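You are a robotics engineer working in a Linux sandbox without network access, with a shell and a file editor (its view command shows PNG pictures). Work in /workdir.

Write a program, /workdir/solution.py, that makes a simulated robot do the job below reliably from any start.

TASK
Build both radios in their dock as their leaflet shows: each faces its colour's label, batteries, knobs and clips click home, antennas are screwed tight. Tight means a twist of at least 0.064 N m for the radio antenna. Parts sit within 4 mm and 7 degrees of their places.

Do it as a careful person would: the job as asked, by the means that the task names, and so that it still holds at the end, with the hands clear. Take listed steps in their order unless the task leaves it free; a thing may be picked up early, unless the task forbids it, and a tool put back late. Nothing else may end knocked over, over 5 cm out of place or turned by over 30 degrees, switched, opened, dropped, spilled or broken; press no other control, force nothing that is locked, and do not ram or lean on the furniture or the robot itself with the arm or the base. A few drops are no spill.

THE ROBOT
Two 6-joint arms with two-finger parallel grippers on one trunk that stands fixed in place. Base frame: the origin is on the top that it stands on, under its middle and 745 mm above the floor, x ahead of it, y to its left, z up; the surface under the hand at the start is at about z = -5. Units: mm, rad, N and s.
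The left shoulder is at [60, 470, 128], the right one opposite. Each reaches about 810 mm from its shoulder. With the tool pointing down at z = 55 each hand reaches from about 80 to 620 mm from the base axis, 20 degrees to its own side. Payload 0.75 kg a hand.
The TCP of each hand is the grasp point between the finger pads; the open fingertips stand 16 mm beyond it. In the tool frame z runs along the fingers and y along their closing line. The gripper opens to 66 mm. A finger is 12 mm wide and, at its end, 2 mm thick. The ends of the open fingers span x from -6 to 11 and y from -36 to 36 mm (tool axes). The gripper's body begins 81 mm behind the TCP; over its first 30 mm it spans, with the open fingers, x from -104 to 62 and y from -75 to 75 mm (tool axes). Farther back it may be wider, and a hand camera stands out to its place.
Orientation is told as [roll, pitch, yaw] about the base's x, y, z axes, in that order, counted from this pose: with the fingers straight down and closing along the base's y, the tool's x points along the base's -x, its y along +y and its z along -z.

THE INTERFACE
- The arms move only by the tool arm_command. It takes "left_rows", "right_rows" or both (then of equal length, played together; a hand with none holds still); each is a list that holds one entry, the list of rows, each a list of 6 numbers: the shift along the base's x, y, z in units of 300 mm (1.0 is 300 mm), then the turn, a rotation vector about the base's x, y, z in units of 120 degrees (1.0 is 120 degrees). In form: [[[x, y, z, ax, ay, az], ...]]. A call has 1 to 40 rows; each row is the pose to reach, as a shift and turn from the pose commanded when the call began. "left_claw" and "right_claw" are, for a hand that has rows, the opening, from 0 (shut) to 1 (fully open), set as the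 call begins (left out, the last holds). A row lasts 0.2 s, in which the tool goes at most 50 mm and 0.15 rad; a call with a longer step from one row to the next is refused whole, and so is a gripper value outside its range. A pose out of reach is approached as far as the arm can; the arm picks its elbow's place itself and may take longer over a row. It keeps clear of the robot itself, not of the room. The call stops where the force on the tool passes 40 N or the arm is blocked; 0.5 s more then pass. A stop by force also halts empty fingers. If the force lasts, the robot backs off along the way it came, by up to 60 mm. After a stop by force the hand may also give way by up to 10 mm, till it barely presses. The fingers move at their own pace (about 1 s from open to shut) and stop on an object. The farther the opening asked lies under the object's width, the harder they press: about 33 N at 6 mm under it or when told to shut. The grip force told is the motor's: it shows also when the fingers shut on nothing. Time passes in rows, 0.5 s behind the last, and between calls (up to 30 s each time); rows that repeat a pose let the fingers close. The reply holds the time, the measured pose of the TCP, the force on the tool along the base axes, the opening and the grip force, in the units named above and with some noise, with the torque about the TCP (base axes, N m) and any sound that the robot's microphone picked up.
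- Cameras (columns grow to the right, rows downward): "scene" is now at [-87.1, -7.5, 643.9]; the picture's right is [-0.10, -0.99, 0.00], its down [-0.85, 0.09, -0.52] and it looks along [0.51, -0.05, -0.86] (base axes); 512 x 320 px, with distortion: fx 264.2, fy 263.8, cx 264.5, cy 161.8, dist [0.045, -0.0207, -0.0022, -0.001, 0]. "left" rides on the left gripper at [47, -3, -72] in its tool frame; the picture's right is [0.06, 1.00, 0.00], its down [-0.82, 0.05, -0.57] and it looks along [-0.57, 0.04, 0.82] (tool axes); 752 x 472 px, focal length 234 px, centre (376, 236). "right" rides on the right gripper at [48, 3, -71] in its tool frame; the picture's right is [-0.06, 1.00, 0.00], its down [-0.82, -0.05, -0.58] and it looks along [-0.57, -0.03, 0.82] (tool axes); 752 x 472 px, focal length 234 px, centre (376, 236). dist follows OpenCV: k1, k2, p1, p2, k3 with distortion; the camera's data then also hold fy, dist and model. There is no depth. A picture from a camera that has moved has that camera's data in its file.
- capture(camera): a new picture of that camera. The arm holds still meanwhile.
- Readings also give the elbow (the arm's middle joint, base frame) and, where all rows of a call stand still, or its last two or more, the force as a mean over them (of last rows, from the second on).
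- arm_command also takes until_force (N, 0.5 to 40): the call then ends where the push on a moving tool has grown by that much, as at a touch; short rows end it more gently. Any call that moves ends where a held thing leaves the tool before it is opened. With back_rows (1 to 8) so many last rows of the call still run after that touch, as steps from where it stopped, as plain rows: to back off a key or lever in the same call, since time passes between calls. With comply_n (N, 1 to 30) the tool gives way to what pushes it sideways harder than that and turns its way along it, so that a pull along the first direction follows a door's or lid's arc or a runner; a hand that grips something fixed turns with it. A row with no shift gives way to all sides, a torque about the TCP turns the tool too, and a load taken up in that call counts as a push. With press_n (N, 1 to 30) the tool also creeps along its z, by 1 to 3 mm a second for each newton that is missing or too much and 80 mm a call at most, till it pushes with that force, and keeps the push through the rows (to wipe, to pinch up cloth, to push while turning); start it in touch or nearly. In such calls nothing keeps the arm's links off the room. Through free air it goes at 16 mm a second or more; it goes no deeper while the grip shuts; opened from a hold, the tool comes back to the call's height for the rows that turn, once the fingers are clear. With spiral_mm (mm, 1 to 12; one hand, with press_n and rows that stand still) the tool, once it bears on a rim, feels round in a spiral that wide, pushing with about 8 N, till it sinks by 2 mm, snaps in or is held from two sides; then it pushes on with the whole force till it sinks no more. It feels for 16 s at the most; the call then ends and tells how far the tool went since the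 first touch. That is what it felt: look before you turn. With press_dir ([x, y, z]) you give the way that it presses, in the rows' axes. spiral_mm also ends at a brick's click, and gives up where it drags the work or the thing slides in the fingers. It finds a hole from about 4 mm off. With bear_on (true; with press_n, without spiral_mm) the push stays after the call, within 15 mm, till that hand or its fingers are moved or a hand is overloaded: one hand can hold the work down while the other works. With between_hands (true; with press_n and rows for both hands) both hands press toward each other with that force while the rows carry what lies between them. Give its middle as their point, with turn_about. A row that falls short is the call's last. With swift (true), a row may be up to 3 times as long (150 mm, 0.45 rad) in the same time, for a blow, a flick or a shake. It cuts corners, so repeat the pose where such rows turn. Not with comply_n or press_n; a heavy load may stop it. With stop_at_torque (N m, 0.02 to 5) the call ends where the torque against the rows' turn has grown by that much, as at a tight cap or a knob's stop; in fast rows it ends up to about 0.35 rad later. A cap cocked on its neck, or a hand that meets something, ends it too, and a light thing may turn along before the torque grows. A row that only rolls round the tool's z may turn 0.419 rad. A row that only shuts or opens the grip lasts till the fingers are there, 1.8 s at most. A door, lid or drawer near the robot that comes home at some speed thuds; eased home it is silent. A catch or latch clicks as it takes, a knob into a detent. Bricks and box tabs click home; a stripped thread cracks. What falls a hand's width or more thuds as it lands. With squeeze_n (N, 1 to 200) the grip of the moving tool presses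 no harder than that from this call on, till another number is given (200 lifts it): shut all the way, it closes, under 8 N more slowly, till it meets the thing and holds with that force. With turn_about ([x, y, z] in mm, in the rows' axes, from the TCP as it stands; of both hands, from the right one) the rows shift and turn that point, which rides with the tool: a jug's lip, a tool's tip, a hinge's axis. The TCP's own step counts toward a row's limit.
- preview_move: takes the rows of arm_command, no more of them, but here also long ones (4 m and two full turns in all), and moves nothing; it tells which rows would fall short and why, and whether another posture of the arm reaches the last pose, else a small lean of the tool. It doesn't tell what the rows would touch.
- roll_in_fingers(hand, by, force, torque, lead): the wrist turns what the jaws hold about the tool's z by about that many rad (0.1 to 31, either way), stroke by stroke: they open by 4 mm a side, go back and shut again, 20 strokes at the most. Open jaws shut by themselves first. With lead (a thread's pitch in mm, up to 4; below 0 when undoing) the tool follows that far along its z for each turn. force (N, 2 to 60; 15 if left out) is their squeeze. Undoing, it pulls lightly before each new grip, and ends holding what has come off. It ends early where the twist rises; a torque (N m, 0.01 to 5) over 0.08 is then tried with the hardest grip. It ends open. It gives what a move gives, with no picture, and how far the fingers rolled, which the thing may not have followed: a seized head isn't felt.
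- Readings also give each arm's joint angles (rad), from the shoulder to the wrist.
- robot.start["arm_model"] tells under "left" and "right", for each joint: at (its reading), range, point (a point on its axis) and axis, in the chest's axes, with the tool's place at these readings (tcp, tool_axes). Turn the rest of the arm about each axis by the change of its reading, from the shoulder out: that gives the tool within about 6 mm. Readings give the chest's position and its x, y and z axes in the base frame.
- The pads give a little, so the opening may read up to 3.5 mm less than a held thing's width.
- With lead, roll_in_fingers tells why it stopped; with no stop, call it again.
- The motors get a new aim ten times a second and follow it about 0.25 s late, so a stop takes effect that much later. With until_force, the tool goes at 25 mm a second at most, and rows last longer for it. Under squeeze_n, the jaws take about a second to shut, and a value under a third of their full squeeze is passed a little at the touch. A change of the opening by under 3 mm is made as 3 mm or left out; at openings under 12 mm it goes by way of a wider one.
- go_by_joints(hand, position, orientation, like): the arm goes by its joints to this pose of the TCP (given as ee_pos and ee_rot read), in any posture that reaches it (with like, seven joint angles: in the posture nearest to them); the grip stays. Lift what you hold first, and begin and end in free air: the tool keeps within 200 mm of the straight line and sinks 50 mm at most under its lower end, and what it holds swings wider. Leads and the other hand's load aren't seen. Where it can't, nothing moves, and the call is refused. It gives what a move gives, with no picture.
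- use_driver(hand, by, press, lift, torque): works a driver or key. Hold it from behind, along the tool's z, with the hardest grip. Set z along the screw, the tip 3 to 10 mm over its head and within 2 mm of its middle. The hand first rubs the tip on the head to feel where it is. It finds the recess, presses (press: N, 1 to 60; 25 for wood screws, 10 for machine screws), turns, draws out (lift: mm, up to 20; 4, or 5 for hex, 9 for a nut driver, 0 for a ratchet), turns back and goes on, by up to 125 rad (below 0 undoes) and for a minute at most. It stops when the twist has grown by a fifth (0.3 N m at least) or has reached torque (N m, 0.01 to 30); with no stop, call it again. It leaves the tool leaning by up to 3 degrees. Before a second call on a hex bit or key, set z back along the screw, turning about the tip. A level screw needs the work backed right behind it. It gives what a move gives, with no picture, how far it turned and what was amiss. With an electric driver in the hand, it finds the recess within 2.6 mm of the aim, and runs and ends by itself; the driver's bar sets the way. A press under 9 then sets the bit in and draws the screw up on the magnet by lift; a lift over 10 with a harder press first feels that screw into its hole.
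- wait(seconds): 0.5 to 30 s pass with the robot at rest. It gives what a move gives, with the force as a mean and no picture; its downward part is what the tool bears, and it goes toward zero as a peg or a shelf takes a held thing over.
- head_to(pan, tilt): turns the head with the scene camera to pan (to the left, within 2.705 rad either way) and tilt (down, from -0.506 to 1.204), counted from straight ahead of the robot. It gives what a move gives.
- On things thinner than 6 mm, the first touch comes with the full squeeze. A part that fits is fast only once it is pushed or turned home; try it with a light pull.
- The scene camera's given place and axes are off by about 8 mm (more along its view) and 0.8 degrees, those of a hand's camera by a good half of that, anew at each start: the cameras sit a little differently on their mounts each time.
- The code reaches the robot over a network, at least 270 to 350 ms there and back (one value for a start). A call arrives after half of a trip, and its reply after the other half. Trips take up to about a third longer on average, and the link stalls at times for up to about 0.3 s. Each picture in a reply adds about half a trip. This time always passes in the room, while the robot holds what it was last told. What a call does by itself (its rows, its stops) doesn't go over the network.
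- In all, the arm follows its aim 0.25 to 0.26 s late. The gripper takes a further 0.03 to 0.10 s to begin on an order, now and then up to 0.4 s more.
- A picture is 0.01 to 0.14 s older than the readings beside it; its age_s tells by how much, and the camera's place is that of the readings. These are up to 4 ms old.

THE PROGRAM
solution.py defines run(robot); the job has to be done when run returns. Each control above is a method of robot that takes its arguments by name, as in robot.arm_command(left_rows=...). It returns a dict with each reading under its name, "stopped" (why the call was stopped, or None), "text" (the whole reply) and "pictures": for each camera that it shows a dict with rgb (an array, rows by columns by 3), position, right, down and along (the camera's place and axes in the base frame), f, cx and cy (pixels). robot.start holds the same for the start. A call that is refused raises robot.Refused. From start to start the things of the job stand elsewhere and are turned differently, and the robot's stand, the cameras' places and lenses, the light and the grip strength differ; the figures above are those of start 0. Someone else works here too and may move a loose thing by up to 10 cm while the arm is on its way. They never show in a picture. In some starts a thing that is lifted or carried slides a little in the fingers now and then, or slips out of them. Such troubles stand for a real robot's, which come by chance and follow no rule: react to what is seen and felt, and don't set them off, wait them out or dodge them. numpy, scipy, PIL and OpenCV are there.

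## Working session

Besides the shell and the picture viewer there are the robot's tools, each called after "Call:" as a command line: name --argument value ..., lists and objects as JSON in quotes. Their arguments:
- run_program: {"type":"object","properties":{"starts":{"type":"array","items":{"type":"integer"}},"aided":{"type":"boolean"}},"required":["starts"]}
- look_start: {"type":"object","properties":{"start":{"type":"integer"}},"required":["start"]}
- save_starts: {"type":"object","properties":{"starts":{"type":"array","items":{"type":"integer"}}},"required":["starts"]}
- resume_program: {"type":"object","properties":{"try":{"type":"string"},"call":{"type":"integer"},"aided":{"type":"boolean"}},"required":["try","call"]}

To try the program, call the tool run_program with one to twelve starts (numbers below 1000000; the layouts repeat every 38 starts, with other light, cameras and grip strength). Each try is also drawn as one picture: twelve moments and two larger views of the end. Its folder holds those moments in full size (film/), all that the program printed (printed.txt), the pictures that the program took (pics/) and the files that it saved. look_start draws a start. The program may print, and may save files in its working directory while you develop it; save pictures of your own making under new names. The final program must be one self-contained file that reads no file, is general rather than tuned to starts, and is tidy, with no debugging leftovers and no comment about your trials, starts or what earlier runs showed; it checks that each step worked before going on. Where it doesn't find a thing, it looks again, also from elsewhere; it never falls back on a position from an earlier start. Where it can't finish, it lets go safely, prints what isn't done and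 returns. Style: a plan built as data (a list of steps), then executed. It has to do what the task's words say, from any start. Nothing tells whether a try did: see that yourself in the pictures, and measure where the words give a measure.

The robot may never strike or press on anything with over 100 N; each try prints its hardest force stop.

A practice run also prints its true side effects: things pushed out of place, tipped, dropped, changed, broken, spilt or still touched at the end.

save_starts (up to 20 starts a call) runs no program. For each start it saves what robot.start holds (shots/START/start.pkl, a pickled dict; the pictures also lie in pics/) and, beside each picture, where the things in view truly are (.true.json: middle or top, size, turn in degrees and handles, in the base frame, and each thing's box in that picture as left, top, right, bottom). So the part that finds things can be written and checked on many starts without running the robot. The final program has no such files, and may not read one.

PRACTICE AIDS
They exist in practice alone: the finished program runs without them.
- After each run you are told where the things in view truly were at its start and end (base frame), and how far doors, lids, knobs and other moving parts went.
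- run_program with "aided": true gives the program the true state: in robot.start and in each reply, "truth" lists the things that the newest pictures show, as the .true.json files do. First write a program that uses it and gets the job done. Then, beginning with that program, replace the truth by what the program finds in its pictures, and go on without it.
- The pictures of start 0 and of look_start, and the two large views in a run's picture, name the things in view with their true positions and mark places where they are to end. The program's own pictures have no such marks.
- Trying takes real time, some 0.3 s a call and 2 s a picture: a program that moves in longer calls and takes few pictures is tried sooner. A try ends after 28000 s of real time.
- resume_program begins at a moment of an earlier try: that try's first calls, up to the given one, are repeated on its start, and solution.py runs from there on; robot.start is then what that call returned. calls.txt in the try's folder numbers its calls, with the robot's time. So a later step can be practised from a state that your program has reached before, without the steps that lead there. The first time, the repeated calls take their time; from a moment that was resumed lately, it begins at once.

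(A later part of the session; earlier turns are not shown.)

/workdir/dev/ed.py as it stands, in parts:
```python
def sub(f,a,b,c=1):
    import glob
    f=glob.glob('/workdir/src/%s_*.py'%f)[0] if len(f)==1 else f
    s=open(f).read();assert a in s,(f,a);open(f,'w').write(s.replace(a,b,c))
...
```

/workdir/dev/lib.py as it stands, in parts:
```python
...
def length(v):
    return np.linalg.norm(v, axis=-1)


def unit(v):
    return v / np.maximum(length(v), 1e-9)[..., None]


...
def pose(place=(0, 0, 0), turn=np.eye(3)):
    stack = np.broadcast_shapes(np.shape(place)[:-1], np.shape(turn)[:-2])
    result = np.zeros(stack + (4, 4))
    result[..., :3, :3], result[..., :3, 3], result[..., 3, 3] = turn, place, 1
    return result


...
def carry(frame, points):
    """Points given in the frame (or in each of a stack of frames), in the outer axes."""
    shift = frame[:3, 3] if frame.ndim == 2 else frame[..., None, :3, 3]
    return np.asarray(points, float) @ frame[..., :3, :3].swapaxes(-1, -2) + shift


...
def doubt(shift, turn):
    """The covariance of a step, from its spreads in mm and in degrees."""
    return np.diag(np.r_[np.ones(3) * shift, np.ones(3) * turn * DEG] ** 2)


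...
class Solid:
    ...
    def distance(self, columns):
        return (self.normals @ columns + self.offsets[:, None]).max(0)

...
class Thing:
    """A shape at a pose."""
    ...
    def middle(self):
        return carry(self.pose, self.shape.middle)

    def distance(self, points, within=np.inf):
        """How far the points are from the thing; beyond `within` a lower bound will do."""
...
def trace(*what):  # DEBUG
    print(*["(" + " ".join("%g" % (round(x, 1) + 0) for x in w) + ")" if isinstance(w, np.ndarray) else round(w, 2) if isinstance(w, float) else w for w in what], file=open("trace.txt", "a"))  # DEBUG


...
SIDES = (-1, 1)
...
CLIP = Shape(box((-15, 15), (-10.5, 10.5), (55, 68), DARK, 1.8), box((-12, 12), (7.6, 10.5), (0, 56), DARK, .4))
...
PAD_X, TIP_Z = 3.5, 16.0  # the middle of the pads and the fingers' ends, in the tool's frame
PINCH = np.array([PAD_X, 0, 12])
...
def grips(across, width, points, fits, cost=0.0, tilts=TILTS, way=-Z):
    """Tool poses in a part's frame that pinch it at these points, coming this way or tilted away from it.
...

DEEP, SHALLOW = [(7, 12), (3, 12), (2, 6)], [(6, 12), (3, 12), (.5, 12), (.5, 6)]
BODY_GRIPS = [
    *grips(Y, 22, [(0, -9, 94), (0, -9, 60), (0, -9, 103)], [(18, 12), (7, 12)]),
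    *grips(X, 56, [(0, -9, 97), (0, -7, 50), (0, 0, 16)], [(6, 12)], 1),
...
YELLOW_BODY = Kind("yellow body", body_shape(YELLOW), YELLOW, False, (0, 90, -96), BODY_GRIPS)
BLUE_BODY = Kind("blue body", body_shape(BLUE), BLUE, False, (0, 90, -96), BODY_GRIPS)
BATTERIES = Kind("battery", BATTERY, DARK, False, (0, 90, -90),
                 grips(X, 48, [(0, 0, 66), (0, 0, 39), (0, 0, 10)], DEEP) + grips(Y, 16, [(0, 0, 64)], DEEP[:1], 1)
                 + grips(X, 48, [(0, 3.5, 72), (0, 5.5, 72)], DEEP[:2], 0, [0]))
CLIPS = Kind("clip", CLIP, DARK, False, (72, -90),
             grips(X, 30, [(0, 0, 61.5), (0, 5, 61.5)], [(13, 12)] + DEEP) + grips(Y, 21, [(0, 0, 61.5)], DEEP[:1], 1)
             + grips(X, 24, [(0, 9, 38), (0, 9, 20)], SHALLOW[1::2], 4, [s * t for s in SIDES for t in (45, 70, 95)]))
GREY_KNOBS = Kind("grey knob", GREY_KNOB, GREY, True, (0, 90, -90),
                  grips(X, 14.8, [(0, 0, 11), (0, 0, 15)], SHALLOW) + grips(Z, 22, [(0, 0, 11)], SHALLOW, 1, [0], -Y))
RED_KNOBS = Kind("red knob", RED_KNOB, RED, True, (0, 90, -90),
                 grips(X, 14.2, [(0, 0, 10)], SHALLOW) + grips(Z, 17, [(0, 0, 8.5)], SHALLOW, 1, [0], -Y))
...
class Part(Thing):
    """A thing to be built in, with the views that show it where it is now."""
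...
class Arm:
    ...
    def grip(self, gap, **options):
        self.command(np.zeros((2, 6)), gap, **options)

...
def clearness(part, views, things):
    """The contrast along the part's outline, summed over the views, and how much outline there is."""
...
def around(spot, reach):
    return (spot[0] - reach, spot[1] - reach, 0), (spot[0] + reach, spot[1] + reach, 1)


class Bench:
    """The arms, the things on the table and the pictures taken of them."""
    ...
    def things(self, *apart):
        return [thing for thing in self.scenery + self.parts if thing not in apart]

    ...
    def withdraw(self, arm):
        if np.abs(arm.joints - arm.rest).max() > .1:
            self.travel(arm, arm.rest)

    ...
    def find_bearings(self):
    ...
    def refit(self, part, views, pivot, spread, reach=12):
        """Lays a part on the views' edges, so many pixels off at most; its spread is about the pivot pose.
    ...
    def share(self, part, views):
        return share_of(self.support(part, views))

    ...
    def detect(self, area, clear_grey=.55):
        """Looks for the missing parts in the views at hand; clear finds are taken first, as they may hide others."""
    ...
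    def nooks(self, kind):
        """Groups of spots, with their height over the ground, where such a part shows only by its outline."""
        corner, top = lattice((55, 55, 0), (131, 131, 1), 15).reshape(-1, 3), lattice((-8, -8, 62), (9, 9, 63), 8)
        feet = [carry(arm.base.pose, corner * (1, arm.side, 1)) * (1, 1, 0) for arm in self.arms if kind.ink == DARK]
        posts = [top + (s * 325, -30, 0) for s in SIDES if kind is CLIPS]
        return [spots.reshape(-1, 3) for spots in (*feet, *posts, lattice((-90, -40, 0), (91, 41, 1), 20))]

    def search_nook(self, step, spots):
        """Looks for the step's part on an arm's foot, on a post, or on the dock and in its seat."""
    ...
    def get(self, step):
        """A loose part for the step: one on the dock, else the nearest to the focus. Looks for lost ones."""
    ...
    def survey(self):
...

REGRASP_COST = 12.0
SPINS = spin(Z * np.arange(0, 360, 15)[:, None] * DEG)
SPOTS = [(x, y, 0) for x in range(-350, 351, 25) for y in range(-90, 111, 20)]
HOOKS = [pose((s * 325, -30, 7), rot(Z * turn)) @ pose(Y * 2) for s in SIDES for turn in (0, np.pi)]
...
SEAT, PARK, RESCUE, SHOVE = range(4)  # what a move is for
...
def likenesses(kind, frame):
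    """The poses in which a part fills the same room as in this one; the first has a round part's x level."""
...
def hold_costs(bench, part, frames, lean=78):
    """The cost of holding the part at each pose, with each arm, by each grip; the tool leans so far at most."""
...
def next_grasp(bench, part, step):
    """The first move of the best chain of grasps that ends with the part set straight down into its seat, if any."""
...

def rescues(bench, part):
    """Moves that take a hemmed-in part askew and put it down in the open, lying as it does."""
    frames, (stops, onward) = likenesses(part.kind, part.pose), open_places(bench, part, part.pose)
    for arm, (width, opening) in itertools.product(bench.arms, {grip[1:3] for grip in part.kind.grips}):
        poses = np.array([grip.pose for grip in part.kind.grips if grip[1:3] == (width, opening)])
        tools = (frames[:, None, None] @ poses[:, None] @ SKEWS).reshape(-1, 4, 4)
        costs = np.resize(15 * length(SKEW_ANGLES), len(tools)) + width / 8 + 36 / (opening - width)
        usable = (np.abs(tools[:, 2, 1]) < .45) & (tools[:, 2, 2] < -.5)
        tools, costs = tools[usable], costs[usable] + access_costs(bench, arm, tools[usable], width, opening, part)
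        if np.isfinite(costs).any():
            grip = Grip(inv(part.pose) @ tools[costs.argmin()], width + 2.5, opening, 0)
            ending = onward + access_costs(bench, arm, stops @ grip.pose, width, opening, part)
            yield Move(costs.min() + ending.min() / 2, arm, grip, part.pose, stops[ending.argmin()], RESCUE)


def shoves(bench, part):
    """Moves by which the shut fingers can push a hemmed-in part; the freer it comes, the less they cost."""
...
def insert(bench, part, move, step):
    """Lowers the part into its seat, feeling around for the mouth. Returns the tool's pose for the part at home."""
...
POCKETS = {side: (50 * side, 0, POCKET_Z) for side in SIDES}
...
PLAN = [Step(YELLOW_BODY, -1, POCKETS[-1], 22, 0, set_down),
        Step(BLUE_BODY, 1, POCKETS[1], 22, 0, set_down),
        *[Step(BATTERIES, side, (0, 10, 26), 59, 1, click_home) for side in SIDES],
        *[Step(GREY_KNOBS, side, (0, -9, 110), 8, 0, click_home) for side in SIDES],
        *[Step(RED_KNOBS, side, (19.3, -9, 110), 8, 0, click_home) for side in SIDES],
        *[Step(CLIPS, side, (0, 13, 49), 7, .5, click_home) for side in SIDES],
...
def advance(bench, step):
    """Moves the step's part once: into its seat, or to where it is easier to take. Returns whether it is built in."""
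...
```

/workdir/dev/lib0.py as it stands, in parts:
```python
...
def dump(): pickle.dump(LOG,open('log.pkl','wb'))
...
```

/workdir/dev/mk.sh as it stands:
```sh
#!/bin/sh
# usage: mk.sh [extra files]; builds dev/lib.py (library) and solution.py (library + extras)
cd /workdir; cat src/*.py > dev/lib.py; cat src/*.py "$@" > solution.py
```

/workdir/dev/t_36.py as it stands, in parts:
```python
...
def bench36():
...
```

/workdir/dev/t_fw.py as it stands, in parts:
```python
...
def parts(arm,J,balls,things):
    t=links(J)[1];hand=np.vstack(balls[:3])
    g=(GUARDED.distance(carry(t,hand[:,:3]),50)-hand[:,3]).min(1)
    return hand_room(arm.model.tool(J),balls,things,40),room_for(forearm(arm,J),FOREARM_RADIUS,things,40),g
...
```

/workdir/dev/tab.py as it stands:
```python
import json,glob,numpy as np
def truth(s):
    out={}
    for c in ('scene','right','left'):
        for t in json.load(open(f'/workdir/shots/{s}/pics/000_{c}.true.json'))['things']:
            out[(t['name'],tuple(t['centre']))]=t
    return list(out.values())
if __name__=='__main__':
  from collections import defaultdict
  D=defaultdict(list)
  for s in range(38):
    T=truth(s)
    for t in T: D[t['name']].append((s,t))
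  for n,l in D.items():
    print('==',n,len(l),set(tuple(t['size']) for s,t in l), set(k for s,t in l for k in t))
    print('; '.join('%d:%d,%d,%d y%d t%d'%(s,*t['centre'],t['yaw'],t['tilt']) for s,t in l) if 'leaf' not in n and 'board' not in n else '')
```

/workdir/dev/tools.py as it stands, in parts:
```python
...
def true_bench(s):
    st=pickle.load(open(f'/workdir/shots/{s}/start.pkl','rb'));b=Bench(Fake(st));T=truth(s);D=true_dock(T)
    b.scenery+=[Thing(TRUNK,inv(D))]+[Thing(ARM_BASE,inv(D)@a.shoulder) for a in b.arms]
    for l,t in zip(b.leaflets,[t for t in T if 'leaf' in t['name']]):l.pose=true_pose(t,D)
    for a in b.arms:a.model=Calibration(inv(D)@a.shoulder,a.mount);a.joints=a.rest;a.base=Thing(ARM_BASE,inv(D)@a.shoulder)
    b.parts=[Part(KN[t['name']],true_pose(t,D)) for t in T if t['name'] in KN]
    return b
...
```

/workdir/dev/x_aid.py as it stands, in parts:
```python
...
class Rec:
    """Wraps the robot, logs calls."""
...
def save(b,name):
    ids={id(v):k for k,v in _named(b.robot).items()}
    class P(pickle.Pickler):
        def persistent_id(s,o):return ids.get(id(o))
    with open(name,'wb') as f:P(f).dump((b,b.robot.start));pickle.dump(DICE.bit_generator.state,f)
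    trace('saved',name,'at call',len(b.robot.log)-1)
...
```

View /workdir/pics/a.png

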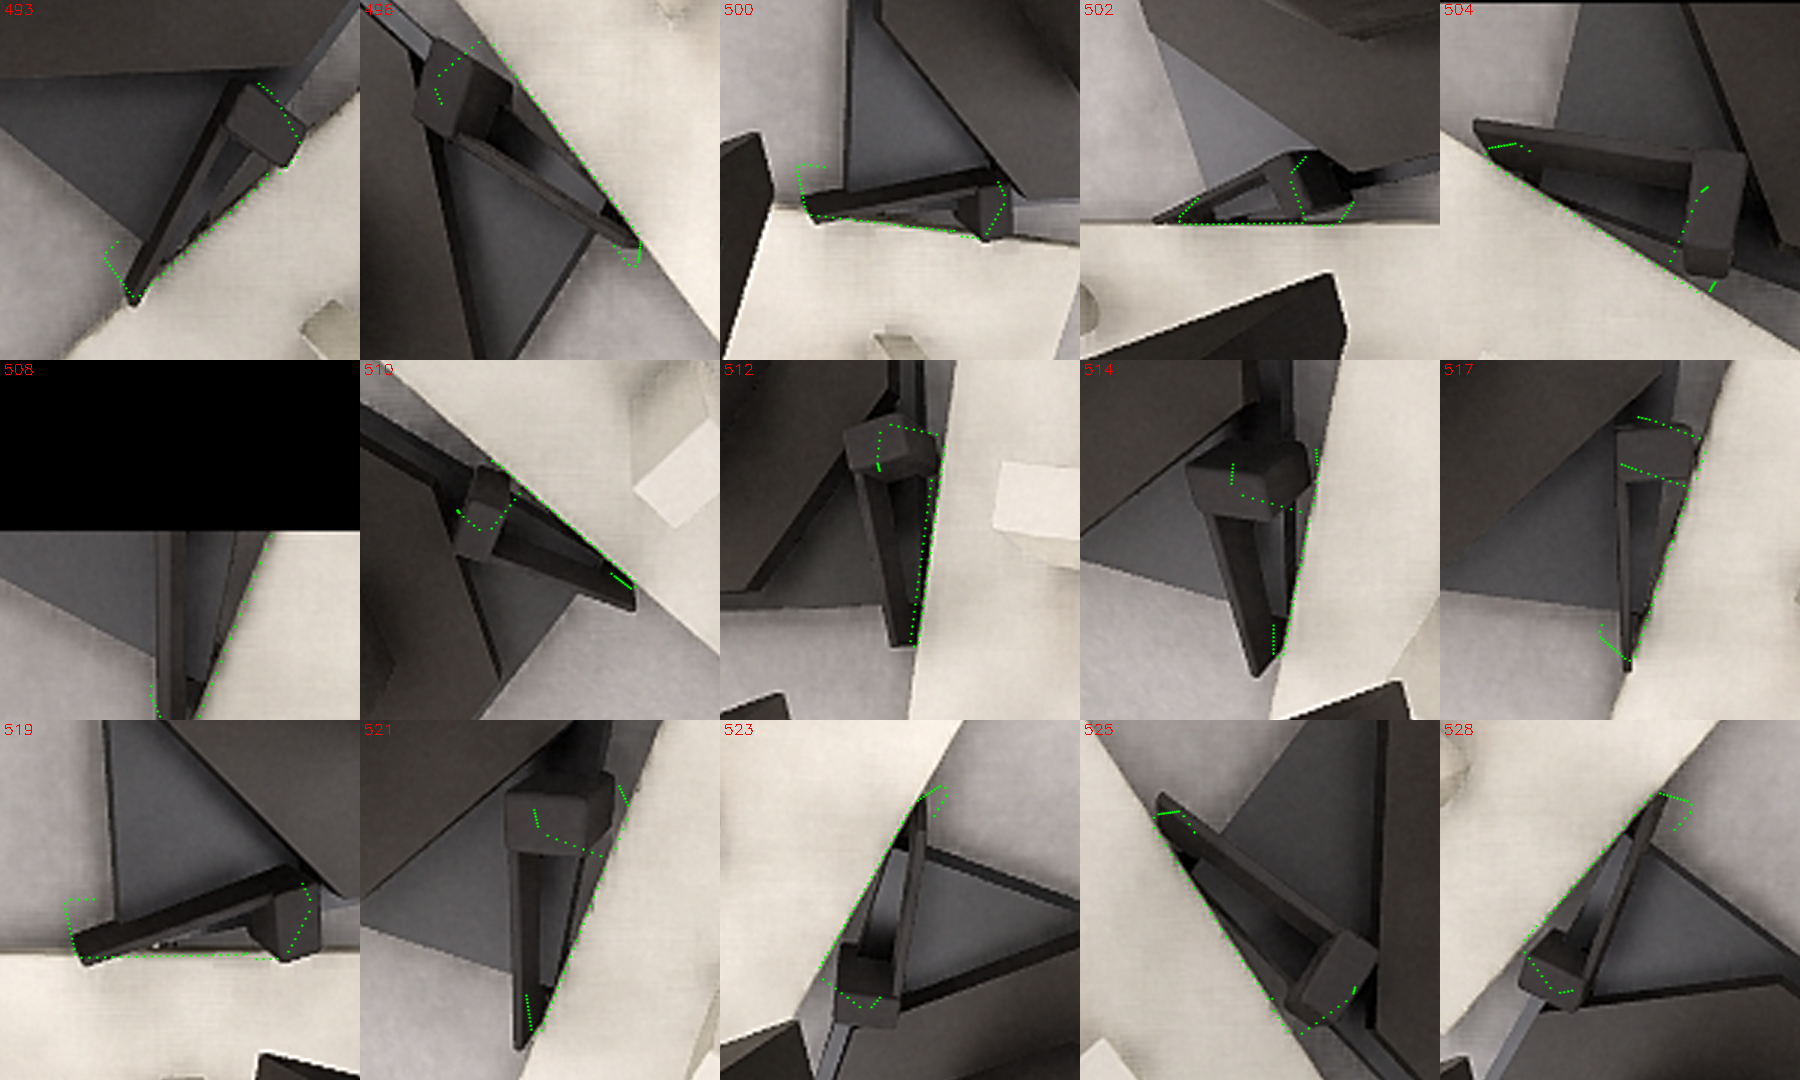

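```bash
cd /workdir/dev && cat > t_36c.py <<'E'
from t_36 import *
b=bench36();V=b.V
views=[V[k] for k in (493,496,500,502,504,508,510,512,514,517,519,521,523,525,528)]
z=unit(np.array([.34,-.94,.02]));x=unit(np.array([.02,-.02,-1]));y=unit(np.cross(z,x));x=np.cross(y,z)
p=Part(CLIPS,pose((385,-23.3,3.9),np.stack([x,y,z],1))@pose(-CLIP.middle),views)
b.refit(p,views,pose(p.middle),doubt(1,2),4);dump(p.pose,'/tmp/p36b.pkl');print(p.middle)
lib.debug_guess=lambda b,q,ok:print('   guess',q.middle,q.pose[:3,2],q.pose[:3,0],'%.2f %.2f'%q.score,ok)
for ks in ((493,496,498,500,502),(504,506,508,510,512,514),(517,519,521,523,525,528)):
    vs=[V[k] for k in ks];c,a=clearness(p,vs,b.things());print(ks,'true score %.2f'%(c/(a+CLIP.radius/2)),'%.2f'%b.share(p,vs))
    b.views=vs;b.sweep=lambda *a:vs;n=len(b.parts)
    b.detect(lib.around((380,-20,0),230));del b.parts[n:]
    for spots in b.nooks(CLIPS):
        if length((spots-p.middle)[:,:2]).min()<90:
            t=time.time();b.search_nook(PLAN[9],spots);print('  nook',spots.mean(0),'%.0fs'%(time.time()-t));del b.parts[n:]
b.parts.append(p)
for m in next_grasp(b,p,PLAN[9])+list(rescues(b,p))+sorted(shoves(b,p),key=lambda m:m.cost)[:4]:
    T=m.start@m.grip.pose
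    print('%.1f'%m.cost,m.arm.name,m.purpose,m.grip[1:],carry(m.grip.pose,PINCH),m.grip.pose[:3,2],T[:3,2],m.end[:3,3]-m.start[:3,3])
E
time python t_36c.py
```

```text
[385.02 -23.29   4.26]
(493, 496, 498, 500, 502) true score 0.58 0.80
   guess [394.39 -22.9    4.38] [ 0.03 -0.99  0.11] [-0.02  0.11  0.99] 0.62 0.73 True
  nook [396.9  -15.21   0.  ] 75s
   guess [315.81 -37.19 112.68] [ 0.27 -0.07  0.96] [-0.93  0.24  0.28] 0.10 0.13 False
  nook [325. -30.  62.] 25s
(504, 506, 508, 510, 512, 514) true score 0.46 0.75
   guess [621.88  54.87  46.79] [-0.41 -0.04 -0.91] [ 0.91 -0.08 -0.4 ] 0.41 0.59 False
   guess [622.32  22.99   6.7 ] [-0.05  0.98  0.2 ] [ 0.96 -0.01  0.27] 0.24 0.48 False
   guess [395.38 -27.76   2.6 ] [ 0.01 -1.    0.02] [-0.87  0.    0.5 ] 0.64 0.80 True
  nook [396.9  -15.21   0.  ] 95s
   guess [351.3  -21.77  96.92] [ 0.33 -0.43 -0.84] [-0.16 -0.9   0.4 ] 0.13 0.22 False
  nook [325. -30.  62.] 33s
(517, 519, 521, 523, 525, 528) true score 0.50 0.75
   guess [393.15 -34.99   9.82] [ 0.04 -1.    0.05] [-1.   -0.04  0.02] 0.48 0.48 False
  nook [396.9  -15.21   0.  ] 93s
   guess [391.72 -42.24   9.55] [0.06 1.   0.05] [ 1.   -0.06  0.07] 0.39 0.43 False
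  nook [325. -30.  62.] 30s
real	5m58.061s
user	5m54.142s
sys	0m0.497s
```

```bash
cd /workdir/dev && cat > t_bite.py <<'E'
from tools import *
def bite_of(shape,g,width):
    d=np.arange(0,14,.5);pts=np.array([[(PAD_X,s*(width/2-2.5),TIP_Z-k) for k in d] for s in SIDES])
    return ((Thing(shape).distance(carry(g,pts))<0)*d).max(1)
def show_move(m,p):
    w=m.grip.width-2.5*(m.purpose==RESCUE)
    return '%.1f %s %s w%.1f o%.0f'%(m.cost,m.arm.name[0],['seat','park','RESC','SHOVE'][m.purpose],w,m.grip.opening)+(' bite %s'%bite_of(p.shape,m.grip.pose,w) if m.purpose!=SHOVE else ' by %s'%(m.end-m.start)[:2,3].round())
if __name__=='__main__':
  for s in range(38)[int(sys.argv[1])::2]:
    b=true_bench(s)
    for kind in (YELLOW_BODY,BLUE_BODY,BATTERIES,GREY_KNOBS,RED_KNOBS,CLIPS):
        P=[p for p in b.parts if p.kind is kind]
        for p in P:
            if hold_costs(b,p,likenesses(kind,p.pose)).min()>12:
                step=[x for x in PLAN if x.kind is kind][0]
                ms=next_grasp(b,p,step)+sorted(rescues(b,p),key=lambda m:m.cost)[:1]+sorted(shoves(b,p),key=lambda m:m.cost)[:1]
                print(s,kind.name,p.middle.round(),' | '.join(show_move(m,p) for m in ms),flush=True)
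        for p in P:
            if 'body' in kind.name:side=1 if kind is BLUE_BODY else -1;p.pose=pose(POCKETS[side]);b.radios[side]=p
            else:b.parts.remove(p)
E
cat both.sh; cd /workdir; time sh dev/both.sh t_bite.py
```

```text
#!/bin/sh
cd /workdir; cat src/*.py > dev/lib.py; cd dev; export OMP_NUM_THREADS=1; (python $1 0 > /tmp/a1 2>&1 & python $1 1 > /tmp/a2 2>&1; wait); cat /tmp/a1 /tmp/a2
16 battery [-38.  83.   8.] 16.7 l SHOVE w0.0 o0 by [-90.   0.]
16 clip [-281.   99.    3.] 19.7 l RESC w30.0 o42 bite [12.5  4. ] | 11.8 l SHOVE w0.0 o0 by [31. 11.]
18 red knob [-406.  -64.   -4.] 29.8 l RESC w14.2 o20 bite [7.5 5.5] | 37.3 l SHOVE w0.0 o0 by [ 16. -89.]
20 battery [75. 88.  8.] 25.5 r RESC w48.0 o54 bite [12.   8.5] | 15.1 r SHOVE w0.0 o0 by [58.  0.]
26 battery [-32. -96.   8.] 17.8 r SHOVE w0.0 o0 by [-58.   0.]
26 clip [-347.   24.    4.] 18.5 l RESC w24.0 o30 bite [1. 3.] | 19.6 l SHOVE w0.0 o0 by [ 85. -31.]
34 battery [  15. -104.    9.] 21.5 l RESC w48.0 o60 bite [11.  10.5] | 26.1 l SHOVE w0.0 o0 by [-69. -58.]
34 red knob [403. 118.  -2.] 15.3 r park w14.2 o26 bite [5.5 5.5] | 14.1 r RESC w14.2 o26 bite [5. 6.] | 36.5 r SHOVE w0.0 o0 by [ 31. -11.]
36 clip [379. -24.   4.] 20.9 r RESC w24.0 o30 bite [1.  2.5] | 27.3 r SHOVE w0.0 o0 by [-16. -89.]
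13 battery [41. 94.  8.] 25.5 r RESC w48.0 o54 bite [ 9.5 10. ] | 21.9 l SHOVE w0.0 o0 by [17. 29.]
17 battery [346. -69.   8.] 19.3 r RESC w48.0 o60 bite [10.5 10.5] | 14.8 r SHOVE w0.0 o0 by [-44. -37.]
29 battery [ 74. -92.   9.] 31.1 r RESC w48.0 o54 bite [13.   7.5] | 38.9 l SHOVE w0.0 o0 by [31. 11.]
real	0m46.576s
user	1m10.030s
sys	0m1.242s
```

```bash
cd /workdir && cp -r src dev/src_055 && cat dev/ed.py && python - <<'E'
import sys;sys.path.insert(0,'dev')
from ed import *
sub('b_shapes','''grips(X, 24, [(0, 9, 38), (0, 9, 20)], SHALLOW[1::2], 4, [s * t for s in SIDES for t in (45, 70, 95)]))''',
 '''grips(X, 24, [(0, 9, 38), (0, 9, 20)], EDGEWISE, 4, [s * t for s in SIDES for t in (45, 70, 95)]))''')
sub('b_shapes','''[(6, 12), (3, 12), (.5, 12), (.5, 6)]
''','''[(6, 12), (3, 12), (.5, 12), (.5, 6)]
EDGEWISE = [(3, 12), (4.5, 6), (3, 6)]
''')
sub('h_planning','''def rescues(bench, part):''','''def bites(part, tools, width):
    """For each tool pose, whether both pads catch the part well behind their tips."""
    pads = [(PAD_X, s * (width / 2 - 2), TIP_Z - depth) for s in SIDES for depth in np.arange(LEAST_BITE, 14)]
    return (part.distance(carry(tools, pads)) < 0).reshape(len(tools), 2, -1).any(2).all(1)


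def rescues(bench, part):''')
sub('h_planning','''(tools[:, 2, 2] < -.5)
        tools, costs''','''(tools[:, 2, 2] < -.5) & bites(part, tools, width)
        tools, costs''')
sub('h_planning','''REGRASP_COST = 12.0
''','''REGRASP_COST = 12.0
LEAST_BITE = 3.0  # how far each fingertip has to reach past a part's edge in a skewed grip
''')
E
diff -r dev/src_055 src; time sh dev/both.sh t_bite.py
```

```text
def sub(f,a,b,c=1):
    import glob
    f=glob.glob('/workdir/src/%s_*.py'%f)[0] if len(f)==1 else f
    s=open(f).read();assert a in s,(f,a);open(f,'w').write(s.replace(a,b,c))
def cut(f,a,z,b):
    "replace from a up to (not including) z; z=None: to the end"
    import glob
    f=glob.glob('/workdir/src/%s_*.py'%f)[0] if len(f)==1 else f
    s=open(f).read();i=s.index(a);j=len(s) if z is None else s.index(z,i+1);open(f,'w').write(s[:i]+b+s[j:])
16 battery [-38.  83.   8.] 16.7 l SHOVE w0.0 o0 by [-90.   0.]
16 clip [-281.   99.    3.] 19.7 l RESC w30.0 o42 bite [12.5  4. ] | 11.8 l SHOVE w0.0 o0 by [31. 11.]
18 red knob [-406.  -64.   -4.] 29.8 l RESC w14.2 o20 bite [7.5 5.5] | 37.3 l SHOVE w0.0 o0 by [ 16. -89.]
20 battery [75. 88.  8.] 25.5 r RESC w48.0 o54 bite [12.   8.5] | 15.1 r SHOVE w0.0 o0 by [58.  0.]
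26 battery [-32. -96.   8.] 17.8 r SHOVE w0.0 o0 by [-58.   0.]
26 clip [-347.   24.    4.] 18.5 l RESC w24.0 o30 bite [1. 3.] | 19.6 l SHOVE w0.0 o0 by [ 85. -31.]
34 battery [  15. -104.    9.] 21.5 l RESC w48.0 o60 bite [11.  10.5] | 26.1 l SHOVE w0.0 o0 by [-69. -58.]
34 red knob [403. 118.  -2.] 15.3 r park w14.2 o26 bite [5.5 5.5] | 14.1 r RESC w14.2 o26 bite [5. 6.] | 36.5 r SHOVE w0.0 o0 by [ 31. -11.]
36 clip [379. -24.   4.] 20.9 r RESC w24.0 o30 bite [1.  2.5] | 27.3 r SHOVE w0.0 o0 by [-16. -89.]
13 battery [41. 94.  8.] 25.5 r RESC w48.0 o54 bite [ 9.5 10. ] | 21.9 l SHOVE w0.0 o0 by [17. 29.]
17 battery [346. -69.   8.] 19.3 r RESC w48.0 o60 bite [10.5 10.5] | 14.8 r SHOVE w0.0 o0 by [-44. -37.]
29 battery [ 74. -92.   9.] 31.1 r RESC w48.0 o54 bite [13.   7.5] | 38.9 l SHOVE w0.0 o0 by [31. 11.]Traceback (most recent call last):
  File "<stdin>", line 3, in <module>
  File "/workdir/dev/ed.py", line 4, in sub
    s=open(f).read();assert a in s,(f,a);open(f,'w').write(s.replace(a,b,c))
      ~~~~^^^
FileNotFoundError: [Errno 2] No such file or directory: 'b_shapes'

real	0m50.455s
user	1m14.892s
sys	0m1.371s
```

```bash
cd /workdir && python - <<'E'
import sys;sys.path.insert(0,'dev')
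from ed import *
sub('b','''grips(X, 24, [(0, 9, 38), (0, 9, 20)], SHALLOW[1::2], 4, [s * t for s in SIDES for t in (45, 70, 95)]))''',
 '''grips(X, 24, [(0, 9, 38), (0, 9, 20)], EDGEWISE, 4, [s * t for s in SIDES for t in (45, 70, 95)]))''')
sub('b','''[(6, 12), (3, 12), (.5, 12), (.5, 6)]
''','''[(6, 12), (3, 12), (.5, 12), (.5, 6)]
EDGEWISE = [(3, 12), (4.5, 6), (3, 6)]
''')
sub('h','''def rescues(bench, part):''','''def bites(part, tools, width):
    """For each tool pose, whether both pads catch the part well behind their tips."""
    pads = [(PAD_X, s * (width / 2 - 2), TIP_Z - depth) for s in SIDES for depth in np.arange(LEAST_BITE, 14)]
    return (part.distance(carry(tools, pads)) < 0).reshape(len(tools), 2, -1).any(2).all(1)


def rescues(bench, part):''')
sub('h','''(tools[:, 2, 2] < -.5)
        tools, costs''','''(tools[:, 2, 2] < -.5) & bites(part, tools, width)
        tools, costs''')
sub('h','''REGRASP_COST = 12.0
''','''REGRASP_COST = 12.0
LEAST_BITE = 3.0  # how far each fingertip has to reach past a part's edge in a skewed grip
''')
E
diff -r dev/src_055 src; time sh dev/both.sh t_bite.py; cd dev; python t_36.py | tail -6
```

```text
diff -r dev/src_055/b_shapes.py src/b_shapes.py
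105a106
> EDGEWISE = [(3, 12), (4.5, 6), (3, 6)]
118c119
<              + grips(X, 24, [(0, 9, 38), (0, 9, 20)], SHALLOW[1::2], 4, [s * t for s in SIDES for t in (45, 70, 95)]))
---
>              + grips(X, 24, [(0, 9, 38), (0, 9, 20)], EDGEWISE, 4, [s * t for s in SIDES for t in (45, 70, 95)]))
diff -r dev/src_055/h_planning.py src/h_planning.py
5a6
> LEAST_BITE = 3.0  # how far each fingertip has to reach past a part's edge in a skewed grip
126a128,133
> def bites(part, tools, width):
>     """For each tool pose, whether both pads catch the part well behind their tips."""
>     pads = [(PAD_X, s * (width / 2 - 2), TIP_Z - depth) for s in SIDES for depth in np.arange(LEAST_BITE, 14)]
>     return (part.distance(carry(tools, pads)) < 0).reshape(len(tools), 2, -1).any(2).all(1)
> 
> 
134c141
<         usable = (np.abs(tools[:, 2, 1]) < .45) & (tools[:, 2, 2] < -.5)
---
>         usable = (np.abs(tools[:, 2, 1]) < .45) & (tools[:, 2, 2] < -.5) & bites(part, tools, width)
16 battery [-38.  83.   8.] 16.7 l SHOVE w0.0 o0 by [-90.   0.]
16 clip [-281.   99.    3.] 19.7 l RESC w30.0 o42 bite [12.5  4. ] | 11.8 l SHOVE w0.0 o0 by [31. 11.]
18 red knob [-406.  -64.   -4.] 29.8 l RESC w14.2 o20 bite [7.5 5.5] | 37.3 l SHOVE w0.0 o0 by [ 16. -89.]
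20 battery [75. 88.  8.] 25.5 r RESC w48.0 o54 bite [12.   8.5] | 15.1 r SHOVE w0.0 o0 by [58.  0.]
26 battery [-32. -96.   8.] 17.8 r SHOVE w0.0 o0 by [-58.   0.]
26 clip [-347.   24.    4.] 21.5 l RESC w30.0 o42 bite [7.5 9.5] | 19.6 l SHOVE w0.0 o0 by [ 85. -31.]
34 battery [  15. -104.    9.] 21.5 l RESC w48.0 o60 bite [11.  10.5] | 26.1 l SHOVE w0.0 o0 by [-69. -58.]
34 red knob [403. 118.  -2.] 15.3 r park w14.2 o26 bite [5.5 5.5] | 14.1 r RESC w14.2 o26 bite [5. 6.] | 36.5 r SHOVE w0.0 o0 by [ 31. -11.]
36 clip [379. -24.   4.] 29.2 r RESC w24.0 o30 bite [3.5 5. ] | 27.3 r SHOVE w0.0 o0 by [-16. -89.]
13 battery [41. 94.  8.] 25.5 r RESC w48.0 o54 bite [ 9.5 10. ] | 21.9 l SHOVE w0.0 o0 by [17. 29.]
17 battery [346. -69.   8.] 19.3 r RESC w48.0 o60 bite [10.5 10.5] | 14.8 r SHOVE w0.0 o0 by [-44. -37.]
29 battery [ 74. -92.   9.] 31.1 r RESC w48.0 o54 bite [13.   7.5] | 38.9 l SHOVE w0.0 o0 by [31. 11.]
27.0 right 2 (26.5, 30, 0) [-0.    9.94 20.34] [ 0.2  -0.93 -0.3 ] [ 0.2  -0.   -0.98] [-145.23  -27.43   -0.05]
37.7 right 2 (26.5, 36, 0) [-0.    9.94 20.34] [ 0.2  -0.93 -0.3 ] [ 0.2  -0.   -0.98] [-145.23  -27.43   -0.05]
49.8 right 3 (0, 0, 0) [21.7  19.63 -3.17] [ 0.22 -0.96 -0.17] [ 0.2  -0.15 -0.97] [-16.5  -28.58   0.  ]
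50.4 right 3 (0, 0, 0) [  3.41  24.72 -13.63] [ 0.21 -0.9  -0.38] [ 0.21  0.08 -0.97] [ -5.73 -32.5    0.  ]
51.3 right 3 (0, 0, 0) [ 10.4  -10.97  90.16] [ 0.42 -0.52 -0.74] [ 0.47  0.51 -0.72] [-5.73 32.5   0.  ]
59.8 right 3 (0, 0, 0) [-4.51 -6.62 83.9 ] [ 0.31 -0.79 -0.53] [ 0.34  0.24 -0.91] [ 5.73 32.5   0.  ]
real	0m52.894s
user	1m18.294s
sys	0m2.159s
```

```bash
cd /workdir && cat > dev/x_bite.py <<'E'
def run(robot):
    robot=Rec(robot)
    b=Bench(robot,[s.kind for s in PLAN]);b.find_bearings();b.survey();save(b,'state0.pkl')
    P=[p for p in b.parts if p.kind is CLIPS];p=max(P,key=lambda p:abs(p.middle[0]))
    step=PLAN[8+int(p.middle[0]>0)];b.focus=p.middle
    for k in range(6):
        try:
            part=b.get(step);moves=next_grasp(b,part,step)
            if moves and moves[0].cost<=16:print('FREE after',k,part.middle);break
            advance(b,step)
        except Setback as s:
            print('Setback',s);trace('!!',str(s))
            if b.searches:break
    for a in b.arms:b.withdraw(a)
E
sh dev/mk.sh dev/x_aid.py dev/x_bite.py; python -c "print([6840+36+38*k for k in range(6)],[6840+26+38*k for k in range(3)])"
```

```text
[6876, 6914, 6952, 6990, 7028, 7066] [6866, 6904, 6942]
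```

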